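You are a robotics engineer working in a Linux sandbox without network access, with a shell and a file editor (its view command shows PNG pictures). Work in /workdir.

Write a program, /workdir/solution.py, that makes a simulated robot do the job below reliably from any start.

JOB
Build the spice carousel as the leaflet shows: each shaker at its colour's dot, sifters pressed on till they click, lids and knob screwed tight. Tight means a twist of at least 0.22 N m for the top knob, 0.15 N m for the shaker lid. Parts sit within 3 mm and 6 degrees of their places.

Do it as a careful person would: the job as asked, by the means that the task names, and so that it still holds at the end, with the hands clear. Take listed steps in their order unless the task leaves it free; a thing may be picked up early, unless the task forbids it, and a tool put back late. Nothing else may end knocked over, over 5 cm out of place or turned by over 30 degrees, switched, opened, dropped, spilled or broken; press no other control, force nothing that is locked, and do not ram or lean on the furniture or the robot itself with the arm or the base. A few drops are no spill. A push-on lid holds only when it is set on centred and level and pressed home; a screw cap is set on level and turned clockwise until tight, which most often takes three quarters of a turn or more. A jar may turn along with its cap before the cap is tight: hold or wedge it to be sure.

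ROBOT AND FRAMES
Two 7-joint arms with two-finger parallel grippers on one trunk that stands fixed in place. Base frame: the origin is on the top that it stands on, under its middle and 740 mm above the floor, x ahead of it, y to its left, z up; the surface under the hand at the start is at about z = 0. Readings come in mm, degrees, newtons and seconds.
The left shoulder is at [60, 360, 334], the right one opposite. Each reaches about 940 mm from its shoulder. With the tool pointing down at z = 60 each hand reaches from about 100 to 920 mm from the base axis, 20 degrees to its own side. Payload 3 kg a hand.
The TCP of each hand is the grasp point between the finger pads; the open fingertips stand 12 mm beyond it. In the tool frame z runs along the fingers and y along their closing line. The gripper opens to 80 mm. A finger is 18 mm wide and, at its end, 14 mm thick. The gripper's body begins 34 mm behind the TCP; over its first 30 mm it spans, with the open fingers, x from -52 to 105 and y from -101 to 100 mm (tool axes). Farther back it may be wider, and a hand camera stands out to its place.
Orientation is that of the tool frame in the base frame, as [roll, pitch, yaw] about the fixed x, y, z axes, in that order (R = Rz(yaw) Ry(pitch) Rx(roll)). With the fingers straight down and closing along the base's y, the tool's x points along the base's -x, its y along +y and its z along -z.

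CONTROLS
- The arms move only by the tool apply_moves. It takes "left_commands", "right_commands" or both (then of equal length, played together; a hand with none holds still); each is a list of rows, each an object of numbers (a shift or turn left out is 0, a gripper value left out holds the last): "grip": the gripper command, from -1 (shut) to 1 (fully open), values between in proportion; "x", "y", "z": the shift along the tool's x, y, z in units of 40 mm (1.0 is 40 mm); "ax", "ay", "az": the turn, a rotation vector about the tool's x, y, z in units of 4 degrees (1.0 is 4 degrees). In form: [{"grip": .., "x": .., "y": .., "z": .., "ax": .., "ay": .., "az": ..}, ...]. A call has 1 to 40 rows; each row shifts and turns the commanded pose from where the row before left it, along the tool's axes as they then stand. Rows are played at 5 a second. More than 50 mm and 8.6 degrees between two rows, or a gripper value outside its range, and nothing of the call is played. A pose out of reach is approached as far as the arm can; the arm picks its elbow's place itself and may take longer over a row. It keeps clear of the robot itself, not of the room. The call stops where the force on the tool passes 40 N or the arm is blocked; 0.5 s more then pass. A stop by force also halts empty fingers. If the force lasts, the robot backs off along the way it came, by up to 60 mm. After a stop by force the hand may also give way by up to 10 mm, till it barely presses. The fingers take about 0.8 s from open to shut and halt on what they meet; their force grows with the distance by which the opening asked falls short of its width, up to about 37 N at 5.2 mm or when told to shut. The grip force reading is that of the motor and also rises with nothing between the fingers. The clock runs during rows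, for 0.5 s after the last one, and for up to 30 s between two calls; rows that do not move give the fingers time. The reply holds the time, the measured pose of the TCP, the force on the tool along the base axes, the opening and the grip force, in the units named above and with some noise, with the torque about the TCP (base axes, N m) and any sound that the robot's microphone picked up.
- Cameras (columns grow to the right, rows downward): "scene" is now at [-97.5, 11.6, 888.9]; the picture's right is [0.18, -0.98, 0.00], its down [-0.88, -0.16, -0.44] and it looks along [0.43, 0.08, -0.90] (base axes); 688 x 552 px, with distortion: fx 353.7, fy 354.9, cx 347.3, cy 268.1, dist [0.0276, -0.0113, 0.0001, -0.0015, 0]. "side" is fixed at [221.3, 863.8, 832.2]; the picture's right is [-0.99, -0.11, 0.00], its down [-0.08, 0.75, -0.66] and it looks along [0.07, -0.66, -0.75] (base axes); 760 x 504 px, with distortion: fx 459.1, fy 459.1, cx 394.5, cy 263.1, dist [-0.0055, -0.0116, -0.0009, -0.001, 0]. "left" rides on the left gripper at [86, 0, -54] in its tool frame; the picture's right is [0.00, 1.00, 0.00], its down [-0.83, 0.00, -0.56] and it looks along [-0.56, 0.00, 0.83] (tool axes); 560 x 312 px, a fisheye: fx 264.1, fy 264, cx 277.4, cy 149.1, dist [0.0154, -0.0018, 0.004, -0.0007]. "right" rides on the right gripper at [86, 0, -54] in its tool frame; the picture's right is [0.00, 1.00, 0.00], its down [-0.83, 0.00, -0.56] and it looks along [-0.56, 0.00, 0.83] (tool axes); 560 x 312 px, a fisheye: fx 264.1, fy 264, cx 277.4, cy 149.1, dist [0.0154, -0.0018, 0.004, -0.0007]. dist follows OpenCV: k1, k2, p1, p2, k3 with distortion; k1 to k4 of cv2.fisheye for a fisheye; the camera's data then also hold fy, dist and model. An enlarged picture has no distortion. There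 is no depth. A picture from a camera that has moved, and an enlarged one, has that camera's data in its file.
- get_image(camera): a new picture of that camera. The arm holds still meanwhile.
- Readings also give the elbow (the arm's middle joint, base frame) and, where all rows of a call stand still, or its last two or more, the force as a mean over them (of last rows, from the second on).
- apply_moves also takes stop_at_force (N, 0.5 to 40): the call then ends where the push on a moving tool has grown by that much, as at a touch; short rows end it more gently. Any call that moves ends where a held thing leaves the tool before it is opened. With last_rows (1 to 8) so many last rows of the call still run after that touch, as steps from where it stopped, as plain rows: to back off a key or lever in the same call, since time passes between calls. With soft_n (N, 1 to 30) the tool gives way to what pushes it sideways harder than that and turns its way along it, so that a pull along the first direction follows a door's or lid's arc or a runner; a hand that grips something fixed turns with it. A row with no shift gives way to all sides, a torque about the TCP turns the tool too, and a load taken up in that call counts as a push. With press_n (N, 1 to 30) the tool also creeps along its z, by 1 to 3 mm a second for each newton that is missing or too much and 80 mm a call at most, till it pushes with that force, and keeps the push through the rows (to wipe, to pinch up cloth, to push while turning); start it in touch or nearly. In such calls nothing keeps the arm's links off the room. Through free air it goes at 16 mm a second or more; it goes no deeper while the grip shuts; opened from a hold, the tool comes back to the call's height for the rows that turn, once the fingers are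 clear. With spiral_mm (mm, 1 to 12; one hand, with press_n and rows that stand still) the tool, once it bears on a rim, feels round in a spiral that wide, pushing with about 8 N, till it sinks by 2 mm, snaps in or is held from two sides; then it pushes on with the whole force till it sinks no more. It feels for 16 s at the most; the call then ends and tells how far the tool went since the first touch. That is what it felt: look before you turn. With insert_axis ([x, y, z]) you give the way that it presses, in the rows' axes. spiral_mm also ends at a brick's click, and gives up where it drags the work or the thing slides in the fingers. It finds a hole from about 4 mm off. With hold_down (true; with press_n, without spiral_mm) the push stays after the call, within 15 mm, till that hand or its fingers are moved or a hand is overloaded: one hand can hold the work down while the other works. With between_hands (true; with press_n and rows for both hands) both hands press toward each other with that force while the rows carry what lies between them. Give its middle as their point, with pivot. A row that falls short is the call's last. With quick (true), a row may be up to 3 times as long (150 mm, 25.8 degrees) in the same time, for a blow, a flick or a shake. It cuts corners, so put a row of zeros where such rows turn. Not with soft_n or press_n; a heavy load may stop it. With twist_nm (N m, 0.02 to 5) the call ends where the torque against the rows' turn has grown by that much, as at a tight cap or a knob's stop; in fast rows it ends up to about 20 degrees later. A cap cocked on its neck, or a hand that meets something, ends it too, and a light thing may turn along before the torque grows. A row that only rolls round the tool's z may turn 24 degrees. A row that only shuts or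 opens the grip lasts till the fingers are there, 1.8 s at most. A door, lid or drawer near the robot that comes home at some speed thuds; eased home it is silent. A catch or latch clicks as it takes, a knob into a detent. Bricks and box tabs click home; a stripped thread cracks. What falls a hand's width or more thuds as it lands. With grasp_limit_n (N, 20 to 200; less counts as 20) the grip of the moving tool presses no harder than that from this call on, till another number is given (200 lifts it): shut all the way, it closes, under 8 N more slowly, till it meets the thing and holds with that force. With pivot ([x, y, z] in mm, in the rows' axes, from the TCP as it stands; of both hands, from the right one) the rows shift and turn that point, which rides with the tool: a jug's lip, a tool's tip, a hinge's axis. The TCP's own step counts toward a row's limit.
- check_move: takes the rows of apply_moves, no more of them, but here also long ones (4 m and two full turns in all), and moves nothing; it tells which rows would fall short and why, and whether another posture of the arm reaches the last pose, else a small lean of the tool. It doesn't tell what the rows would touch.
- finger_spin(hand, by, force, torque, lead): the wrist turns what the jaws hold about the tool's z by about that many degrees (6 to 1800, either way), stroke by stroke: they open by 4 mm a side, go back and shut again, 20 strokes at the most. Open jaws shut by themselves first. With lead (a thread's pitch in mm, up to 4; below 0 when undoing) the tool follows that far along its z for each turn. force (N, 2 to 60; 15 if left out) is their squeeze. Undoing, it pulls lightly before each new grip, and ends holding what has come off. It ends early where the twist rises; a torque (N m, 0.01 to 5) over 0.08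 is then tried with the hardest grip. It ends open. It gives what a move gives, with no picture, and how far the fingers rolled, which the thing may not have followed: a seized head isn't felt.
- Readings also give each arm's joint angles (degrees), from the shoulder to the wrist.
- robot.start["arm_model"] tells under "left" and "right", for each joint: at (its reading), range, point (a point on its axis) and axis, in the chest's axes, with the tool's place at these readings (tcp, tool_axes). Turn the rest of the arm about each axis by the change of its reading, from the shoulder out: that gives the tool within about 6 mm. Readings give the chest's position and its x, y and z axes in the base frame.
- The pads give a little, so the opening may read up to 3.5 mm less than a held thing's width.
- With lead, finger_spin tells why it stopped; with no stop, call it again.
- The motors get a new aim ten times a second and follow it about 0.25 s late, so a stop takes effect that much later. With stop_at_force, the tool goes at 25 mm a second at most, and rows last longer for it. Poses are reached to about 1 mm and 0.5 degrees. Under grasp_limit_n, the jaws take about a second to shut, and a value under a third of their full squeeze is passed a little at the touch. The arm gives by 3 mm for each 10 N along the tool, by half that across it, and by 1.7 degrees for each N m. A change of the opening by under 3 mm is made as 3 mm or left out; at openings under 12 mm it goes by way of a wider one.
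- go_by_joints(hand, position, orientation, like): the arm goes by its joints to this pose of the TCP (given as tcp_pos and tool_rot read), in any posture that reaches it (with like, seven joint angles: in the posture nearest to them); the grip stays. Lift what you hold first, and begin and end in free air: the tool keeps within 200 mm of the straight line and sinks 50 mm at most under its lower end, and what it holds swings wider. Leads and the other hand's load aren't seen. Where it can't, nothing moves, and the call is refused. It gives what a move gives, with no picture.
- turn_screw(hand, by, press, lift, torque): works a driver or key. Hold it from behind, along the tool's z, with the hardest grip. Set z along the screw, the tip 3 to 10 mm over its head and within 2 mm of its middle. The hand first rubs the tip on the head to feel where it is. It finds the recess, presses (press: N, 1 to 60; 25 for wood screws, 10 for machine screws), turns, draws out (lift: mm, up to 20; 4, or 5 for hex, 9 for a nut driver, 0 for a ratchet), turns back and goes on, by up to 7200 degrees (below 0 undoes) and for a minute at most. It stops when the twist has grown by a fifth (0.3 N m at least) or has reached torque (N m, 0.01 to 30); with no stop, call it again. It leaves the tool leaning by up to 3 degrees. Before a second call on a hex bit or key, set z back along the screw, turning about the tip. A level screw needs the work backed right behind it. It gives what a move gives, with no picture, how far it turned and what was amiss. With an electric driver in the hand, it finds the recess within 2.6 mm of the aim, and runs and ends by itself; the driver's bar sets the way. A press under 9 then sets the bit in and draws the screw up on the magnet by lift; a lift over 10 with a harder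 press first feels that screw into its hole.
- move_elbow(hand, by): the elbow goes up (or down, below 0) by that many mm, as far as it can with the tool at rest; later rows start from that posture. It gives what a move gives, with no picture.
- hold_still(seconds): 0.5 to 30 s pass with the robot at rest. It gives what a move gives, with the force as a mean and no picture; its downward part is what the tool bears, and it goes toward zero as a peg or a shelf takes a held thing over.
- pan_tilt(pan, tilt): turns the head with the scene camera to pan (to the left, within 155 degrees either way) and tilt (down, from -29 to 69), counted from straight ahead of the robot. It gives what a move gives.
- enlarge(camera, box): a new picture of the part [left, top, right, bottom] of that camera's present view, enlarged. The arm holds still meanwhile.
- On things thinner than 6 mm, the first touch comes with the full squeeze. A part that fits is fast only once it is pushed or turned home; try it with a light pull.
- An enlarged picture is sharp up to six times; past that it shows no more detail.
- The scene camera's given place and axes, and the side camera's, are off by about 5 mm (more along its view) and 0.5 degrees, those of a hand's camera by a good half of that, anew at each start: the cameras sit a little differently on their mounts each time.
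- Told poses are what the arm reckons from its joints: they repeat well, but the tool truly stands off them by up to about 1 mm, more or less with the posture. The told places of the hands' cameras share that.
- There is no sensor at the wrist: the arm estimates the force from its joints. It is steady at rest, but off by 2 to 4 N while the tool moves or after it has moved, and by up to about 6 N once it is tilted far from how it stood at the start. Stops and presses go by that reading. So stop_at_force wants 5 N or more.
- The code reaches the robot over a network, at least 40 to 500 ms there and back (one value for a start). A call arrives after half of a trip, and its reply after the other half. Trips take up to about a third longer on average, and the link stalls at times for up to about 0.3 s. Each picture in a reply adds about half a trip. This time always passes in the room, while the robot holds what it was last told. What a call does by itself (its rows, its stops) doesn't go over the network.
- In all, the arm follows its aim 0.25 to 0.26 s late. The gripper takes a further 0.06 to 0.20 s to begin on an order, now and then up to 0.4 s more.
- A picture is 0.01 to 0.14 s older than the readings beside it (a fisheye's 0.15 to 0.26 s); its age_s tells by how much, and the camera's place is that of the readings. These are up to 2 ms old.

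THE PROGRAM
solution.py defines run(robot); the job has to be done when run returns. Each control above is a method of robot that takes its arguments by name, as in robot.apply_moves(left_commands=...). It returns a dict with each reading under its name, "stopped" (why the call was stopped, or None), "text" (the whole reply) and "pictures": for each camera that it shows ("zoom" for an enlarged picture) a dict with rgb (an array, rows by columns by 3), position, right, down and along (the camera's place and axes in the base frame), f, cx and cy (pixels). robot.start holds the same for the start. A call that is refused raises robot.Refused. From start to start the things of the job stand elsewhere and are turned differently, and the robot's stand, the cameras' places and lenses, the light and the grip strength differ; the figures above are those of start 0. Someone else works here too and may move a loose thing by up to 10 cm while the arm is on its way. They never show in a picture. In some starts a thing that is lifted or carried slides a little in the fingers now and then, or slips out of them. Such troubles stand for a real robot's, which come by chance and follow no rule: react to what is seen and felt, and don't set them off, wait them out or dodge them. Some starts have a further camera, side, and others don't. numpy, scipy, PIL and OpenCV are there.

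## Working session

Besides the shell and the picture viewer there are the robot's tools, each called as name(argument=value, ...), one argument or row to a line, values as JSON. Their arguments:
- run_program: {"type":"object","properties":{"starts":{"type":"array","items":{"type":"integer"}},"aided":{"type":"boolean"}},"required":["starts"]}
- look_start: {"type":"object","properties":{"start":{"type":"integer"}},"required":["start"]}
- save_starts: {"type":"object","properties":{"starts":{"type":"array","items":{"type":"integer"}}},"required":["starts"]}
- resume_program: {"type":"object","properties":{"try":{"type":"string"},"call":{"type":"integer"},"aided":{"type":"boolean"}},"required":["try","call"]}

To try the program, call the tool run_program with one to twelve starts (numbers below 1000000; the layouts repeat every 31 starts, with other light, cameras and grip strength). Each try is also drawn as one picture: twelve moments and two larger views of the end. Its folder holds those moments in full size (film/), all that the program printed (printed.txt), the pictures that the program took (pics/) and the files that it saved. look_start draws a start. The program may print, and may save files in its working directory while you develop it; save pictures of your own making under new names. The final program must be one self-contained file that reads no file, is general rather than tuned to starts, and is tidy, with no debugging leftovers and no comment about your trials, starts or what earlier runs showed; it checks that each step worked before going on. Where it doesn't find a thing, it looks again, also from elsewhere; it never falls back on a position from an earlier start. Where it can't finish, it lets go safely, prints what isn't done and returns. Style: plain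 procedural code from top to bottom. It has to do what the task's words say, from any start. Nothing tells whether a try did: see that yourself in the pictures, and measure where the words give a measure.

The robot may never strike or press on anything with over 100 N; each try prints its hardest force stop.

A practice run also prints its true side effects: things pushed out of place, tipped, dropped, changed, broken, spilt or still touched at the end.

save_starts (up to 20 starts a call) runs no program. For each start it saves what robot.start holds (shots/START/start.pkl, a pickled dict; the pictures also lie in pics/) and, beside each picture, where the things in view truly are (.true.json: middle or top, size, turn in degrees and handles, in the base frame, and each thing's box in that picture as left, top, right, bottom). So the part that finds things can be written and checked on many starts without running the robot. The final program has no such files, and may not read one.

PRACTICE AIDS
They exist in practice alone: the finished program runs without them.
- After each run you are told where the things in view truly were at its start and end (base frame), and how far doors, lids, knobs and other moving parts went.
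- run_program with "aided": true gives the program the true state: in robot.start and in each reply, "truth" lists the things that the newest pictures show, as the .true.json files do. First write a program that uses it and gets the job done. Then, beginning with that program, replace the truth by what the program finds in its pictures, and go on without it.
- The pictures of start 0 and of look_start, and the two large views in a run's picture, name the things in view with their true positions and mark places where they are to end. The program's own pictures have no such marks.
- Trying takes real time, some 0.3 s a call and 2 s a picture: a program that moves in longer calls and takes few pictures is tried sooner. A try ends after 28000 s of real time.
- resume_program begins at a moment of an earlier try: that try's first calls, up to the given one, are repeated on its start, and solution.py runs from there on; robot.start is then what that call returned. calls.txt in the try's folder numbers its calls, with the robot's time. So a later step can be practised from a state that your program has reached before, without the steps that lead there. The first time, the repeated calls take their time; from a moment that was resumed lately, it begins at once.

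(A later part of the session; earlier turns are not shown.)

run_program(
  starts=[0],
)

```text
start 0: the program ran to its end; ended at 117 s after 83 calls; force stops 0; side effects: none; picture: runs/006_start0/film.png
truly, at the start (base frame, mm): carousel foot middle [227.0, 332.0, 79.0], turned 83.0 degrees; glide ring middle [164.0, 153.0, 5.0], turned 142.0 degrees; jar rack middle [448.0, 515.0, 31.0], turned -6.0 degrees; handle sleeve middle [317.0, 208.0, 30.0], turned -165.0 degrees; cumin shaker middle [389.0, -247.0, 42.0], turned -124.0 degrees; chilli shaker middle [498.0, 112.0, 42.0], turned -37.0 degrees; garlic shaker middle [517.0, -303.0, 42.0], turned -119.0 degrees; oregano shaker middle [386.0, -86.0, 42.0], turned 131.0 degrees; paprika shaker middle [636.0, -132.0, 42.0], turned -167.0 degrees; top knob middle [431.0, 285.0, 12.0], turned -143.0 degrees; sifter middle [287.0, 149.0, 5.0], turned 104.0 degrees; shaker lid middle [331.0, 72.0, 12.0], turned 147.0 degrees; sifter middle [120.0, -2.0, 5.0], turned -167.0 degrees; shaker lid middle [310.0, -28.0, 12.0], turned -169.0 degrees; sifter middle [130.0, -133.0, 5.0], turned -99.0 degrees; shaker lid middle [459.0, -170.0, 12.0], turned 154.0 degrees
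truly, at the end (base frame, mm): carousel foot middle [227.0, 332.0, 79.0], turned 83.0 degrees; glide ring middle [164.0, 153.0, 5.0], turned 142.0 degrees; jar rack middle [448.0, 515.0, 31.0], turned -6.0 degrees; handle sleeve middle [317.0, 208.0, 30.0], turned -165.0 degrees; cumin shaker middle [389.0, -247.0, 42.0], turned -124.0 degrees; chilli shaker middle [498.0, 112.0, 42.0], turned -37.0 degrees; garlic shaker middle [517.0, -303.0, 42.0], turned -119.0 degrees; oregano shaker middle [386.0, -86.0, 42.0], turned 131.0 degrees; paprika shaker middle [636.0, -132.0, 42.0], turned -167.0 degrees; top knob middle [431.0, 285.0, 12.0], turned -143.0 degrees; sifter middle [287.0, 149.0, 5.0], turned 104.0 degrees; shaker lid middle [331.0, 72.0, 12.0], turned 147.0 degrees; sifter middle [120.0, -2.0, 5.0], turned -167.0 degrees; shaker lid middle [310.0, -28.0, 12.0], turned -169.0 degrees; sifter middle [130.0, -133.0, 5.0], turned -99.0 degrees; shaker lid middle [459.0, -170.0, 12.0], turned 154.0 degrees
  -0.   0.1] F [-0.2, -1.3, -2.0] M [0.16, -0.11, 0.06] None
  down 81.5 e [-0.2   1.38  1.41] [-0.  -0.   0.1] F [-2.5, -1.5, 0.0] M [0.13, -0.44, -0.04] None
over 82.5 e [-0.85  0.85  1.81] [-0.  -0.   0.1] F [-0.5, -2.0, 0.0] M [0.08, -0.24, 0.14] None
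  down 84.0 e [-0.85  1.05  1.51] [-0.  -0.   0.1] F [-1.6, -1.3, -0.1] M [0.05, -0.28, 0.07] None
  down 85.2 e [-1.05  1.55  1.71] [-0.  -0.   0.1] F [-0.6, -2.5, -0.2] M [0.2, -0.2, 0.14] None
  down 86.5 e [-0.05  1.55  1.81] [-0.  -0.   0.1] F [1.3, -1.8, -1.0] M [0.11, 0.01, 0.1] None
over 87.3 e [-0.15  1.39  0.8 ] [ 0.04 -0.13  0.07] F [-0.9, -1.5, 0.2] M [0.22, -0.23, -0.04] None
  down 88.7 e [-0.35  1.29  1.7 ] [-0.  -0.   0.1] F [-0.3, -1.6, 0.6] M [0.2, -0.08, 0.22] None
  down 90.0 e [-0.45  1.49  1.7 ] [-0.  -0.   0.1] F [0.4, -0.5, -0.1] M [0.12, 0.0, 0.22] None
  down 91.2 e [-0.55  1.39  2.  ] [-0.  -0.   0.1] F [0.1, -3.8, 1.7] M [0.41, -0.12, 0.32] None
over 92.1 e [-0.69  1.9   1.91] [0.05 0.08 0.13] F [-1.3, -1.2, -0.3] M [0.15, -0.21, -0.08] None
  down 93.5 e [-0.29  1.5   1.41] [-0.  -0.   0.1] F [-2.2, -2.0, 0.5] M [0.12, -0.43, -0.05] None
  down 94.8 e [-0.59  1.5   1.51] [-0.  -0.   0.1] F [-1.4, -1.5, 1.3] M [0.13, -0.25, 0.05] None
  down 96.0 e [-0.29  1.7   2.31] [-0.  -0.   0.1] F [-0.4, -1.3, 0.3] M [-0.08, -0.18, 0.08] None
yaw 97.8 e [-0.49  1.9   2.11] [-0.2  -0.03  0.  ] F [-1.6, -2.9, 1.1] M [0.28, -0.28, -0.19] None
yaw 99.7 e [-0.49  1.2   2.01] [ 0.09 -0.05  0.  ] F [-1.2, -0.9, 1.6] M [-0.02, -0.1, 0.01] None
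yaw 101.3 e [-0.09  1.7   1.71] [ 0.06  0.13 -0.07] F [1.1, -2.9, -0.4] M [0.21, 0.08, 0.06] None
yaw 103.2 e [-0.09  1.8   1.81] [ 0.26 -0.15  0.1 ] F [-0.1, 0.1, 1.3] M [-0.14, -0.1, 0.11] None
yaw 105.0 e [0.01 1.7  2.51] [ 0.  -0.   0.1] F [-0.7, -0.7, 0.0] M [0.09, -0.13, -0.01] None
yaw 106.8 e [0.21 1.4  2.61] [-0.17  0.1   0.  ] F [-1.0, -1.1, -0.2] M [0.09, -0.26, 0.04] None
yaw 108.5 e [0.11 2.   2.51] [ 0.22 -0.03 -0.15] F [0.8, -1.7, 0.1] M [0.29, -0.01, 0.15] None
yaw 110.1 e [-0.49  1.8   2.31] [-0.13 -0.03  0.27] F [-1.3, -0.3, -0.2] M [0.11, -0.13, 0.0] None
yaw 112.0 e [0.01 1.2  2.21] [0.1  0.02 0.1 ] F [-0.3, -2.3, 0.3] M [0.32, -0.08, 0.05] None
yaw 113.8 e [-0.39  1.8   2.21] [0.01 0.22 0.15] F [-0.4, -1.2, 1.4] M [-0.09, -0.14, -0.09] None
yaw 115.5 e [-0.39  2.1   2.21] [ 0.06  0.13 -0.17] F [-1.0, -1.9, -0.9] M [0.39, -0.15, 0.07] None
yaw 117.1 e [-0.29  1.9   2.21] [ 0.13 -0.18  0.07] F [-0.5, -2.8, 1.1] M [0.25, -0.05, 0.28] None
```

```bash
cd /workdir; d=$(ls -d runs/* | tail -1); cat $d/printed.txt | cut -c1-170 | head -70
```

```text
goj left [450 600 330] [-31.6 -15.1   0.  135.6  -0.   59.5  -1.6] dt 1.9
     t 3.3 [450.1, 599.9, 330.3] [-179.8, 0.0, -150.0] F [1.0, 0.3, 0.8] M [0.04, -0.2, -0.06] gap 80.0 0.1 q [-31.4, -15.1, -0.2, 135.6, 0.2, 59.6, -1.7] stop None
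goj right [400. 200. 260.] [ 58.7  16.    0.  113.1   0.6  35.9  -1.7] dt 2.1
     t 5.4 [399.6, 200.5, 259.8] [180.0, 14.8, -119.8] F [-1.9, -2.6, 0.0] M [0.36, -0.27, -0.06] gap 80.0 0.0 q [56.8, 16.1, 2.0, 112.8, -0.3, 36.3, -1.2] stop None
big 6.4 e [ 0.04 -0.48  0.42] [-0.04  0.13  0.13] F [-0.5, -3.2, 0.6] M [0.21, -0.1, -0.03] None
big 7.7 e [-0.52 -0.06 -0.02] [-0.17  0.1   0.1 ] F [-0.4, -2.3, 0.0] M [0.3, -0.19, 0.06] None
big 8.7 e [-0.53  0.34  0.01] [-0.13  0.18  0.13] F [0.0, -2.1, -1.4] M [0.26, -0.16, -0.13] None
big 9.8 e [-0.11  0.13  0.18] [-0.13  0.18  0.13] F [0.8, 0.2, 0.4] M [-0.12, -0.08, 0.07] None
big 11.0 e [-0.39 -0.09 -0.57] [ 0.09 -0.05  0.  ] F [-1.9, -1.1, -0.2] M [0.25, -0.26, 0.01] None
big 12.2 e [-0.15 -0.05 -0.12] [-0.13 -0.03 -0.03] F [0.4, -1.9, -1.0] M [0.31, 0.05, -0.06] None
big 13.3 e [-0.18  0.09  0.03] [ 0.09 -0.05  0.  ] F [-1.2, -2.7, 0.0] M [0.36, -0.12, 0.18] None
big 14.3 e [-0.24  0.05 -0.78] [-0.05 -0.08  0.07] F [0.0, -2.8, 0.2] M [0.3, -0.07, 0.03] None
big 15.4 e [-0.03 -0.39 -0.28] [0.05 0.08 0.13] F [-1.9, -1.8, -0.1] M [0.08, -0.26, -0.05] None
big 16.4 e [ 0.13  0.16 -0.64] [-0.09  0.05  0.1 ] F [0.0, -0.6, -0.6] M [0.19, -0.17, 0.14] None
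big 17.4 e [-0.68 -0.11 -0.41] [ 0.04 -0.13  0.07] F [0.9, -3.9, 1.3] M [0.31, -0.02, 0.05] None
big 18.3 e [-0.52 -0.13 -0.32] [-0.09  0.05  0.1 ] F [0.1, -0.5, -0.1] M [0.07, 0.0, -0.06] None
bigrest 20.1 e [-0.07 -0.36 -0.42] [0.  0.  0.1] F [-0.5, -1.4, 0.6] M [0.02, -0.18, -0.05] None
bigrest 22.0 e [-0.52  0.18  0.15] [0.  0.  0.1] F [-1.5, -2.5, 1.3] M [0.24, -0.27, -0.02] None
bigrest 23.6 e [-0.54 -0.03 -0.23] [0.  0.  0.1] F [0.2, -2.7, -0.1] M [0.32, -0.07, -0.1] None
bigrest 25.2 e [-0.42 -0.67 -0.65] [0.  0.  0.1] F [-1.3, -1.7, 0.4] M [0.12, -0.08, 0.04] None
bigrest 27.3 e [-0.42 -0.01 -0.57] [0.  0.  0.1] F [-1.7, -1.8, -0.3] M [0.09, -0.2, -0.14] None
bigrest 29.1 e [-0.45  0.08 -0.09] [0.  0.  0.1] F [-0.7, -0.4, 0.2] M [0.08, -0.15, 0.1] None
bigrest 31.0 e [-0.49 -0.32 -0.33] [0.  0.  0.1] F [-0.8, -2.1, -0.8] M [0.17, -0.01, 0.08] None
bigrest 32.8 e [-0.41 -0.75 -0.36] [0.  0.  0.1] F [-1.1, -2.8, -0.4] M [0.29, -0.18, -0.1] None
slow 35.5 e [ 0.12  0.56 -0.33] [0.  0.  0.1] F [1.9, -0.5, -1.4] M [0.04, 0.13, -0.09] None
slow 37.5 e [-0.31  0.25 -0.08] [0.  0.  0.1] F [-0.8, -3.0, -2.0] M [0.46, -0.16, -0.12] None
slow 39.9 e [ 0.12  0.72 -0.2 ] [0.  0.  0.1] F [-0.6, -1.9, 1.0] M [0.2, -0.46, -0.05] None
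slow 42.2 e [-0.52  0.54 -0.29] [0.  0.  0.1] F [-0.2, -2.3, -0.2] M [0.26, -0.16, 0.02] None
slow 44.4 e [-0.62  0.62 -0.1 ] [0.  0.  0.1] F [-1.9, -3.5, -1.1] M [0.39, -0.4, 0.16] None
slow 46.5 e [-0.41  1.19  0.1 ] [0.  0.  0.1] F [0.2, -3.5, 0.4] M [0.24, -0.08, -0.07] None
slow 48.5 e [0.04 0.6  0.19] [0.  0.  0.1] F [0.3, -2.5, -1.3] M [0.15, -0.01, 0.11] None
slow 50.3 e [-0.4   1.33  0.37] [0.  0.  0.1] F [0.1, -2.9, -1.2] M [0.22, -0.08, 0.04] None
tiny 51.4 e [-0.65  1.23  0.17] [0.  0.  0.1] F [0.0, -2.9, -1.2] M [0.24, -0.09, 0.03] None
tiny 52.4 e [-0.8   1.33  0.27] [0.  0.  0.1] F [-0.1, -3.0, -1.1] M [0.24, -0.1, 0.03] None
tiny 53.5 e [-0.05  1.43  0.27] [0.  0.  0.1] F [-1.4, -3.2, 0.5] M [0.22, -0.22, -0.03] None
tiny 54.5 e [-0.3   1.43  0.37] [0.  0.  0.1] F [-1.4, -3.3, 0.4] M [0.22, -0.23, -0.02] None
tiny 55.5 e [-0.55  1.43  0.27] [0.  0.  0.1] F [-1.3, -3.2, 0.4] M [0.22, -0.23, -0.01] None
tiny 56.6 e [-0.8   1.43  0.27] [0.  0.  0.1] F [-1.5, -3.1, 0.6] M [0.2, -0.24, -0.01] None
tiny 57.6 e [-1.05  1.43  0.37] [0.  0.  0.1] F [-1.4, -3.3, 0.6] M [0.21, -0.21, -0.03] None
tiny 58.7 e [-0.1   1.53  0.07] [0.  0.  0.1] F [-0.8, -0.5, -0.2] M [-0.03, -0.18, -0.03] None
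tinyy 59.7 e [-0.2   1.28  0.07] [0.  0.  0.1] F [-1.4, -2.0, -0.2] M [0.11, -0.26, -0.06] None
tinyy 60.8 e [-0.2   1.53 -0.13] [0.  0.  0.1] F [-1.4, -2.0, 0.0] M [0.12, -0.27, -0.05] None
tinyy 61.8 e [-0.2   1.78 -0.03] [0.  0.  0.1] F [-1.6, -2.0, -0.4] M [0.12, -0.29, -0.06] None
tinyy 62.8 e [-0.1   1.03  0.37] [0.  0.  0.1] F [-2.2, -2.4, -0.9] M [0.17, -0.32, -0.03] None
tinyy 63.9 e [-0.1   1.28  0.37] [0.  0.  0.1] F [-2.2, -2.4, -0.9] M [0.15, -0.31, -0.02] None
tinyy 64.9 e [-0.1   1.53  0.37] [0.  0.  0.1] F [-2.1, -2.4, -1.0] M [0.17, -0.3, -0.01] None
tinyy 66.0 e [-0.1   1.78  0.37] [0.  0.  0.1] F [-2.1, -2.3, -0.9] M [0.16, -0.31, 0.0] None
tinyy 67.0 e [-0.5   1.03  0.47] [0.  0.  0.1] F [0.2, -2.5, -0.1] M [0.16, -0.07, -0.02] None
over 67.8 e [-0.79  1.52  0.55] [-0.05 -0.08  0.07] F [-0.3, -1.8, 1.0] M [0.18, -0.16, -0.07] None
  down 69.3 e [-0.69  1.02  0.85] [0.  0.  0.1] F [-1.9, -3.7, 0.8] M [0.32, -0.24, 0.04] None
  down 70.5 e [-0.39  0.92  1.05] [0.  0.  0.1] F [-0.4, -1.6, -0.9] M [0.23, -0.11, 0.09] None
  down 71.8 e [-0.39  1.12  1.35] [0.  0.  0.1] F [-0.8, -2.3, 1.2] M [0.35, -0.16, 0.02] None
over 72.8 e [-1.28  1.2   0.64] [0.  0.  0.1] F [-0.4, -1.4, -0.4] M [0.24, -0.14, 0.02] None
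  down 74.3 e [-0.88  1.2   0.64] [0.  0.  0.1] F [-2.9, -2.3, 0.2] M [0.27, -0.27, 0.09] None
  down 75.5 e [-0.68  1.5   1.24] [0.  0.  0.1] F [-0.7, -2.3, 1.3] M [0.3, 0.0, 0.22] None
  down 76.7 e [-0.78  1.4   1.34] [0.  0.  0.1] F [0.2, -2.2, -0.5] M [0.34, -0.02, 0.12] None
over 77.6 e [-0.2   1.28  1.11] [-0.13 -0.03 -0.03] F [0.6, -0.5, 1.0] M [-0.09, 0.05, 0.14] None
  down 79.0 e [-0.1   1.08  1.31] [0. 0. 0.] F [-1.7, -0.5, 1.6] M [0.0, -0.18, 0.07] None
  down 80.3 e [-0.4   1.18  1.21] [-0.  -0.   0.1] F [-0.2, -1.3, -2.0] M [0.16, -0.11, 0.06] None
  down 81.5 e [-0.2   1.38  1.41] [-0.  -0.   0.1] F [-2.5, -1.5, 0.0] M [0.13, -0.44, -0.04] None
over 82.5 e [-0.85  0.85  1.81] [-0.  -0.   0.1] F [-0.5, -2.0, 0.0] M [0.08, -0.24, 0.14] None
  down 84.0 e [-0.85  1.05  1.51] [-0.  -0.   0.1] F [-1.6, -1.3, -0.1] M [0.05, -0.28, 0.07] None
  down 85.2 e [-1.05  1.55  1.71] [-0.  -0.   0.1] F [-0.6, -2.5, -0.2] M [0.2, -0.2, 0.14] None
  down 86.5 e [-0.05  1.55  1.81] [-0.  -0.   0.1] F [1.3, -1.8, -1.0] M [0.11, 0.01, 0.1] None
over 87.3 e [-0.15  1.39  0.8 ] [ 0.04 -0.13  0.07] F [-0.9, -1.5, 0.2] M [0.22, -0.23, -0.04] None
  down 88.7 e [-0.35  1.29  1.7 ] [-0.  -0.   0.1] F [-0.3, -1.6, 0.6] M [0.2, -0.08, 0.22] None
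  down 90.0 e [-0.45  1.49  1.7 ] [-0.  -0.   0.1] F [0.4, -0.5, -0.1] M [0.12, 0.0, 0.22] None
  down 91.2 e [-0.55  1.39  2.  ] [-0.  -0.   0.1] F [0.1, -3.8, 1.7] M [0.41, -0.12, 0.32] None
over 92.1 e [-0.69  1.9   1.91] [0.05 0.08 0.13] F [-1.3, -1.2, -0.3] M [0.15, -0.21, -0.08] None
  down 93.5 e [-0.29  1.5   1.41] [-0.  -0.   0.1] F [-2.2, -2.0, 0.5] M [0.12, -0.43, -0.05] None
```

```bash
cd /workdir && ls -la . dev runs shots | head -100 && cat dev/base0.py
```

```text
.:
total 44
drwxr-xr-x  8 agent agent 4096 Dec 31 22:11 .
drwxr-xr-x 22 root  root  4096 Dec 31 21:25 ..
drwxr-xr-x  2 agent agent 4096 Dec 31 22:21 dev
-rw-r--r--  1 agent agent  583 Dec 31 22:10 mont.py
drwxr-xr-x  2 agent agent 4096 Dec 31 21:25 pics
drwxr-xr-x  7 agent agent 4096 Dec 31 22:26 runs
drwxr-xr-x 18 agent agent 4096 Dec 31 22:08 shots
-rw-r--r--  1 agent agent 6051 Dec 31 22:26 solution.py
drwxr-xr-x  3 agent agent 4096 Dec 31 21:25 start0
drwxr-xr-x  2 agent agent 4096 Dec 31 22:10 v

dev:
total 20
drwxr-xr-x 2 agent agent 4096 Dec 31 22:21 .
drwxr-xr-x 8 agent agent 4096 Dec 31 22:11 ..
-rw-r--r-- 1 agent agent 4591 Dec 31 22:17 base0.py
-rw-r--r-- 1 agent agent 3543 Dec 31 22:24 meas.py

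runs:
total 28
drwxr-xr-x 7 agent agent 4096 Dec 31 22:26 .
drwxr-xr-x 8 agent agent 4096 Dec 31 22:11 ..
drwxr-xr-x 4 agent agent 4096 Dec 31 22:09 002_start0
drwxr-xr-x 4 agent agent 4096 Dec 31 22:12 003_start0
drwxr-xr-x 4 agent agent 4096 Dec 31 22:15 004_start0
drwxr-xr-x 4 agent agent 4096 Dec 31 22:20 005_start0
drwxr-xr-x 4 agent agent 4096 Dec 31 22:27 006_start0

shots:
total 72
drwxr-xr-x 18 agent agent 4096 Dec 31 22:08 .
drwxr-xr-x  8 agent agent 4096 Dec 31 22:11 ..
drwxr-xr-x  3 agent agent 4096 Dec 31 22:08 0
drwxr-xr-x  3 agent agent 4096 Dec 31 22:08 1
drwxr-xr-x  3 agent agent 4096 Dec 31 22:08 10
drwxr-xr-x  3 agent agent 4096 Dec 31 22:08 11
drwxr-xr-x  3 agent agent 4096 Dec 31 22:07 12
drwxr-xr-x  3 agent agent 4096 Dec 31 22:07 13
drwxr-xr-x  3 agent agent 4096 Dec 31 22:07 14
drwxr-xr-x  3 agent agent 4096 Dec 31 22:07 15
drwxr-xr-x  3 agent agent 4096 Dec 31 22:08 2
drwxr-xr-x  3 agent agent 4096 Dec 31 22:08 3
drwxr-xr-x  3 agent agent 4096 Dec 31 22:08 4
drwxr-xr-x  3 agent agent 4096 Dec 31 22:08 5
drwxr-xr-x  3 agent agent 4096 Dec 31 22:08 6
drwxr-xr-x  3 agent agent 4096 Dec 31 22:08 7
drwxr-xr-x  3 agent agent 4096 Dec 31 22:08 8
drwxr-xr-x  3 agent agent 4096 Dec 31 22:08 9
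import numpy as np, time, cv2, pickle
from PIL import Image
from scipy.spatial.transform import Rotation as Rot
S={}
def upd(r):
    for k,v in r.items(): S[k]=v
    return r
def pose(h):
    return np.array(S[h+'_tcp_pos'],float), Rot.from_euler('xyz',S[h+'_tool_rot'],degrees=True).as_matrix()
def down(cam_az, tilt=0):
    a=np.radians(cam_az)
    x=np.array([np.cos(a),np.sin(a),0]); z=np.array([0,0,-1.]); y=np.cross(z,x)
    return np.c_[x,y,z]@Rot.from_euler('y',tilt,degrees=True).as_matrix()
def rows_to(p0,R0,p1,R1,step=40,ang=8,grip=None):
    rv=Rot.from_matrix(R0.T@R1).as_rotvec()
    n=int(max(1,np.ceil(np.linalg.norm(p1-p0)/step),np.ceil(np.degrees(np.linalg.norm(rv))/ang)))
    rows=[];R=R0
    for i in range(n):
        d=R.T@((p1-p0)/n)/40; a=np.degrees(rv)/n/4
        row=dict(x=d[0],y=d[1],z=d[2],ax=a[0],ay=a[1],az=a[2])
        if grip is not None: row['grip']=grip
        rows.append({k:float(v) for k,v in row.items()})
        R=R@Rot.from_rotvec(rv/n).as_matrix()
    return rows
def go(robot,h,p,R=None,step=40,grip=None,**kw):
    p0,R0=pose(h)
    if R is None: R=R0
    rows=rows_to(p0,R0,np.array(p,float),R,step,grip=grip)
    for i in range(0,len(rows),40):
        r=upd(robot.apply_moves(**{h+'_commands':rows[i:i+40]},**kw))
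    return r
def brief(h,tag=''):
    print(tag,'t',S['time_s'],S[h+'_tcp_pos'],S[h+'_tool_rot'],'F',S[h+'_wrist_force'],'M',S[h+'_moment'],'gap',S[h+'_finger_gap'],S[h+'_grasp_force'],'q',S[h+'_joint angles'],'stop',S['stopped'])
def save(name,r,cam):
    p=r['pictures'][cam]
    Image.fromarray(p['rgb']).save(name+'.png')
    pickle.dump(p,open(name+'.pkl','wb'))
    return p
CAMPOS=np.array([86.,0,-54]); CAMROT=np.array([[0,-0.8264,-0.5631],[1,0,0],[0,-0.5631,0.8264]])
def fishpix(h,P):
    p,R=pose(h); c=p+R@CAMPOS; v=(np.asarray(P,float)-c)@(R@CAMROT)
    th=np.arctan2(np.hypot(v[0],v[1]),v[2]); rr=264*th*(1+0.0154*th**2)
    return np.array([277.4,149.1])+rr*v[:2]/max(1e-9,np.hypot(v[0],v[1])), np.linalg.norm(v)
def zoom(robot,h,P,rad,name=None):
    uv,d=fishpix(h,P); w=max(20,264*np.arctan(rad/d))
    box=[int(max(0,uv[0]-w)),int(max(0,uv[1]-w)),int(min(560,uv[0]+w)),int(min(312,uv[1]+w))]
    try: r=robot.enlarge(camera=h,box=box)
    except robot.Refused as e:
        print('refused',name,box,e); return None
    p=r['pictures']['zoom']; p['tcp']=pose(h); p['hand']=h
    p['other']=pose('left' if h=='right' else 'right')
    if name: save(name,r,'zoom')
    return p
def view(robot,h,P,az,elev,dist):
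    # camera axis through P from azimuth az, elevation elev
    R=down(az,-(55.73-elev))
    along=R@CAMROT[:,2]
    p=np.array(P,float)-along*dist-R@CAMPOS
    return p,R
ARM={}
def arm_init(start):
    for h in ('left','right'):
        m=start['arm_model'][h]; c=np.array(start['chest position'],float)
        ax=np.array(m['axis'],float); ax/=np.linalg.norm(ax,axis=1)[:,None]
        ARM[h]=dict(at=np.array(m['at']),rng=np.array(m['range']),pt=np.array(m['point'])+c,ax=ax,tcp=np.array(m['tcp'])+c,R=Rot.from_matrix(np.array(m['tool_axes']).T).as_matrix())
def fk(h,q):
    m=ARM[h]; Rs=Rot.from_rotvec(m['ax']*np.radians(q-m['at'])[:,None]).as_matrix()
    R=np.eye(3); t=np.zeros(3); P=np.zeros((7,3)); A=np.zeros((7,3))
    for i in range(7):
        P[i]=R@m['pt'][i]+t; A[i]=R@m['ax'][i]
        R=R@Rs[i]; t=P[i]-R@m['pt'][i]
    return R@m['tcp']+t,R@m['R'],P,A
def ik(h,p,R,q3=0.):
    m=ARM[h]; s=m['ax'][0][2]; d=p-m['pt'][0]; az=np.degrees(np.arctan2(d[1],d[0]))
    yaw=np.degrees(np.arctan2(-R[0,1],R[1,1]))
    q7=(az-yaw+45+180)%360-225
    if m['ax'][6][2]>0: q7=(yaw-az+45+180)%360-225
    q=np.array([s*az,10,q3,120,0,50,q7]); free=[0,1,3,4,5,6]
    for it in range(40):
        pp,RR,P,A=fk(h,q)
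        e=np.r_[p-pp,300*Rot.from_matrix(R@RR.T).as_rotvec()]
        if np.linalg.norm(e)<0.2: break
        J=np.r_[np.cross(A,pp-P).T,300*A.T][:,free]
        dq=np.degrees(np.linalg.solve(J.T@J+100*np.eye(6),J.T@e))
        q[free]+=dq*min(1,25/np.abs(dq).max())
    else: return None
    q[6]=(q[6]+225)%360-225
    return q
def goj(robot,h,p,R):
    q=ik(h,np.array(p,float),R)
    if q is None or (q<ARM[h]['rng'][:,0]).any() or (q>ARM[h]['rng'][:,1]).any():
        print('no ik',h,p,q); return False
    t=S['time_s']
    try:
        r=upd(robot.go_by_joints(hand=h,position=[float(x) for x in p],orientation=Rot.from_matrix(R).as_euler('xyz',degrees=True).tolist(),like=q.tolist()))
    except robot.Refused as e:
        print('refused',e); return False
    print('goj',h,np.round(p,1),np.round(q,1),'dt',round(S['time_s']-t,1)); brief(h,'    ')
    return True
```

```bash
cd /workdir && cat dev/meas.py && cat mont.py && cat shots/0/pics/000_scene.true.json | head -c 3000
```

```text
import numpy as np, cv2, pickle, glob
from scipy.spatial.transform import Rotation as Rot
from scipy.optimize import least_squares
from scipy import ndimage as ndi
from PIL import Image
np.set_printoptions(precision=2,suppress=True,linewidth=170)
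def load(f): return pickle.load(open(f,'rb'))
def cam(p,d=np.zeros(6)):
    R=np.c_[p['right'],p['down'],p['along']]; u,_,vt=np.linalg.svd(R); R=u@vt
    return np.array(p['position'])+R@d[:3], R@Rot.from_rotvec(np.radians(d[3:6])).as_matrix()
def proj(p,P,d=np.zeros(6)):
    c,R=cam(p,d); v=(np.asarray(P,float)-c)@R
    return v[...,:2]/v[...,2:]*p['f']+[p['cx'],p['cy']]
def ray(p,uv,d=np.zeros(6)):
    c,R=cam(p,d); uv=np.asarray(uv,float)
    v=np.concatenate([(uv-[p['cx'],p['cy']])/p['f'],np.ones(uv.shape[:-1]+(1,))],-1)@R.T
    return c,v
def onz(p,uv,z,d=np.zeros(6)):
    c,v=ray(p,uv,d); return c+v*((z-c[2])/v[...,2:])
def sifter_holes(p):
    g=p['rgb'].mean(2); g=cv2.GaussianBlur(g,(0,0),1)
    top=np.percentile(g,97); m=g>0.82*top
    lab,n=ndi.label(m); k=np.argmax(np.bincount(lab.ravel())[1:])+1; m=lab==k
    holes=ndi.binary_fill_holes(m)&~m; lab,n=ndi.label(holes)
    ar=np.bincount(lab.ravel())[1:]; ids=np.argsort(-ar)[:7]+1
    c=np.array(ndi.center_of_mass(holes,lab,ids))[:,::-1]
    W=onz(p,c,10); ctr=W.mean(0); o=np.argsort(np.linalg.norm(W-ctr,axis=1)); 
    return c[o[0]]
DR=np.array([0.21,0.45,-0.06,0.23,-0.16,0.07])
def grads(p,s=1.0):
    g=np.sqrt(p['rgb'].astype(np.float32)+4); g=cv2.GaussianBlur(g,(0,0),s)
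    return cv2.Sobel(g,-1,1,0)/8,cv2.Sobel(g,-1,0,1)/8
def edge_score(p,G,P,T,d,sat=0.15):
    uv=proj(p,P,d); t=proj(p,P+0.01*T,d)-uv; t/=np.linalg.norm(t,axis=-1,keepdims=True)+1e-12
    sh=uv.shape[:-1]; m=uv.reshape(-1,sh[-1],2).astype(np.float32)
    gx=cv2.remap(G[0],m[...,0],m[...,1],cv2.INTER_LINEAR); gy=cv2.remap(G[1],m[...,0],m[...,1],cv2.INTER_LINEAR)
    t=t.reshape(m.shape)
    n=np.linalg.norm(gx*t[...,1:]-gy*t[...,:1],axis=-1); a=np.linalg.norm(gx*t[...,:1]+gy*t[...,1:],axis=-1)
    return np.log1p(np.maximum(n-a,0)/sat).reshape(sh)
def circ(C,r,z,n=120):
    a=np.arange(n)*2*np.pi/n; r=np.asarray(r,float)[...,None]; z=np.asarray(z,float)[...,None]
    P=np.stack(np.broadcast_arrays(C[0]+r*np.cos(a),C[1]+r*np.sin(a),z+0*a),-1)
    return P,np.broadcast_to(np.stack([-np.sin(a),np.cos(a),0*a],-1),P.shape)
def rzmap(ps,C,rs,zs,d):
    R,Z=np.meshgrid(rs,zs); tot=0
    for p in ps:
        G=grads(p); out=np.zeros(R.shape)
        for i in range(len(zs)):
            P,T=circ(C,R[i],Z[i]); out[i]=edge_score(p,G,P,T,d).mean(-1)
        tot=tot+out
    return tot/len(ps)
def peaks(M,rs,zs,n=10):
    mx=ndi.maximum_filter(M,7); i,j=np.nonzero(M==mx); o=np.argsort(-M[i,j])[:n]
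    return [(round(float(rs[j[k]]),2),round(float(zs[i[k]]),2),round(float(M[i[k],j[k]]),2)) for k in o]
def fitcirc(ps,x0,d):
    from scipy.optimize import minimize
    x=np.array(x0,float)
    for s in (4,2,1):
        Gs=[grads(p,s) for p in ps]
        f=lambda x:-sum(edge_score(p,G,*circ(x[:2],x[2],x[3]),d).mean() for p,G in zip(ps,Gs))
        x=minimize(f,x,method='Nelder-Mead',options=dict(initial_simplex=x+np.vstack([np.zeros(4),0.1*s*np.eye(4)]),xatol=0.01,fatol=1e-4)).x
    return x
def overlay(p,curves,d,scale=1.5):
    im=cv2.resize(p['rgb'],None,fx=scale,fy=scale,interpolation=cv2.INTER_CUBIC)
    for P in curves:
        for u in (proj(p,P,d).reshape(-1,2)+0.5)*scale-0.5: cv2.circle(im,(int(u[0]*16),int(u[1]*16)),12,(0,255,0),-1,cv2.LINE_AA,4)
    return im
DL=np.array([-0.71,  0.1 ,  2.67,  0.  ,  0.18,  0.03])
import sys, numpy as np
from PIL import Image
def mont(files,out,cols=2,scale=1.0):
    ims=[Image.open(f).convert('RGB') if isinstance(f,str) else Image.fromarray(f) for f in files]
    ims=[i.resize((int(i.width*scale),int(i.height*scale)),Image.BICUBIC) for i in ims]
    w=max(i.width for i in ims);h=max(i.height for i in ims)
    rows=(len(ims)+cols-1)//cols
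    M=Image.new('RGB',(w*cols,h*rows))
    for k,i in enumerate(ims): M.paste(i,((k%cols)*w,(k//cols)*h))
    M.save(out)
if __name__=='__main__':
    mont(sys.argv[4:],sys.argv[1],int(sys.argv[2]),float(sys.argv[3]))
{"time_s": 0.0, "things": [{"name": "carousel foot", "centre": [227.0, 332.0, 79.0], "size": [128.0, 128.0, 157.0], "yaw": 83.0, "tilt": 0, "foot_top_z": [0.0, 157.0], "box": [227, 255, 276, 305]}, {"name": "glide ring", "centre": [164.0, 153.0, 5.0], "size": [52.0, 49.0, 9.0], "yaw": 142.0, "tilt": 0, "foot_top_z": [0.0, 9.0], "box": [301, 306, 321, 326]}, {"name": "jar rack", "centre": [448.0, 515.0, 31.0], "size": [216.0, 216.0, 62.0], "yaw": -6.0, "tilt": 0, "foot_top_z": [0.0, 62.0], "box": [172, 171, 251, 237]}, {"name": "handle sleeve", "centre": [317.0, 208.0, 30.0], "size": [26.0, 25.0, 60.0], "yaw": -165.0, "tilt": 0, "foot_top_z": [0.0, 60.0], "box": [297, 247, 309, 265]}, {"name": "cumin shaker", "centre": [389.0, -247.0, 42.0], "size": [44.0, 44.0, 83.0], "yaw": -124.0, "tilt": 0, "foot_top_z": [0.0, 83.0], "box": [459, 245, 487, 273]}, {"name": "chilli shaker", "centre": [498.0, 112.0, 42.0], "size": [44.0, 44.0, 83.0], "yaw": -37.0, "tilt": 0, "foot_top_z": [0.0, 83.0], "box": [339, 191, 359, 220]}, {"name": "garlic shaker", "centre": [517.0, -303.0, 42.0], "size": [44.0, 44.0, 83.0], "yaw": -119.0, "tilt": 0, "foot_top_z": [0.0, 83.0], "box": [480, 207, 507, 236]}, {"name": "oregano shaker", "centre": [386.0, -86.0, 42.0], "size": [44.0, 44.0, 83.0], "yaw": 131.0, "tilt": 0, "foot_top_z": [0.0, 83.0], "box": [402, 236, 425, 265]}, {"name": "paprika shaker", "centre": [636.0, -132.0, 42.0], "size": [44.0, 44.0, 83.0], "yaw": -167.0, "tilt": 0, "foot_top_z": [0.0, 83.0], "box": [426, 166, 447, 193]}, {"name": "top knob", "centre": [431.0, 285.0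, 12.0], "size": [34.0, 34.0, 24.0], "yaw": -143.0, "tilt": 0, "foot_top_z": [0.0, 24.0], "box": [280, 213, 293, 227]}, {"name": "sifter", "centre": [287.0, 149.0, 5.0], "size": [36.0, 36.0, 10.0], "yaw": 104.0, "tilt": 0, "foot_top_z": [0.0, 10.0], "box": [316, 266, 329, 280]}, {"name": "shaker lid", "centre": [331.0, 72.0, 12.0], "size": [44.0, 44.0, 24.0], "yaw": 147.0, "tilt": 0, "foot_top_z": [0.0, 25.0], "box": [345, 253, 361, 271]}, {"name": "sifter", "centre": [120.0, -2.0, 5.0], "size": [36.0, 36.0, 10.0], "yaw": -167.0, "tilt": 0, "foot_top_z": [0.0, 10.0], "box": [360, 335, 374, 351]}, {"name": "shaker lid", "centre": [310.0, -28.0, 12.0], "size": [44.0, 44.0, 24.0], "yaw": -169.0, "tilt": 0, "foot_top_z": [0.0, 25.0], "box": [379, 266, 396, 284]}, {"name": "sifter", "centre": [130.0, -133.0, 5.0], "size": [36.0, 36.0, 10.0], "yaw": -99.0, "tilt": 0, "foot_top_z": [0.0, 10.0], "box": [412, 341, 427, 356]}, {"name": "shaker lid", "centre": [459.0, -170.0, 12.0], "size": [44.0, 44.0, 24.0], "yaw": 154.0, "tilt": 0, "foot_top_z": [0.0, 25.0], "box": [435, 228, 452, 245]}]}
```

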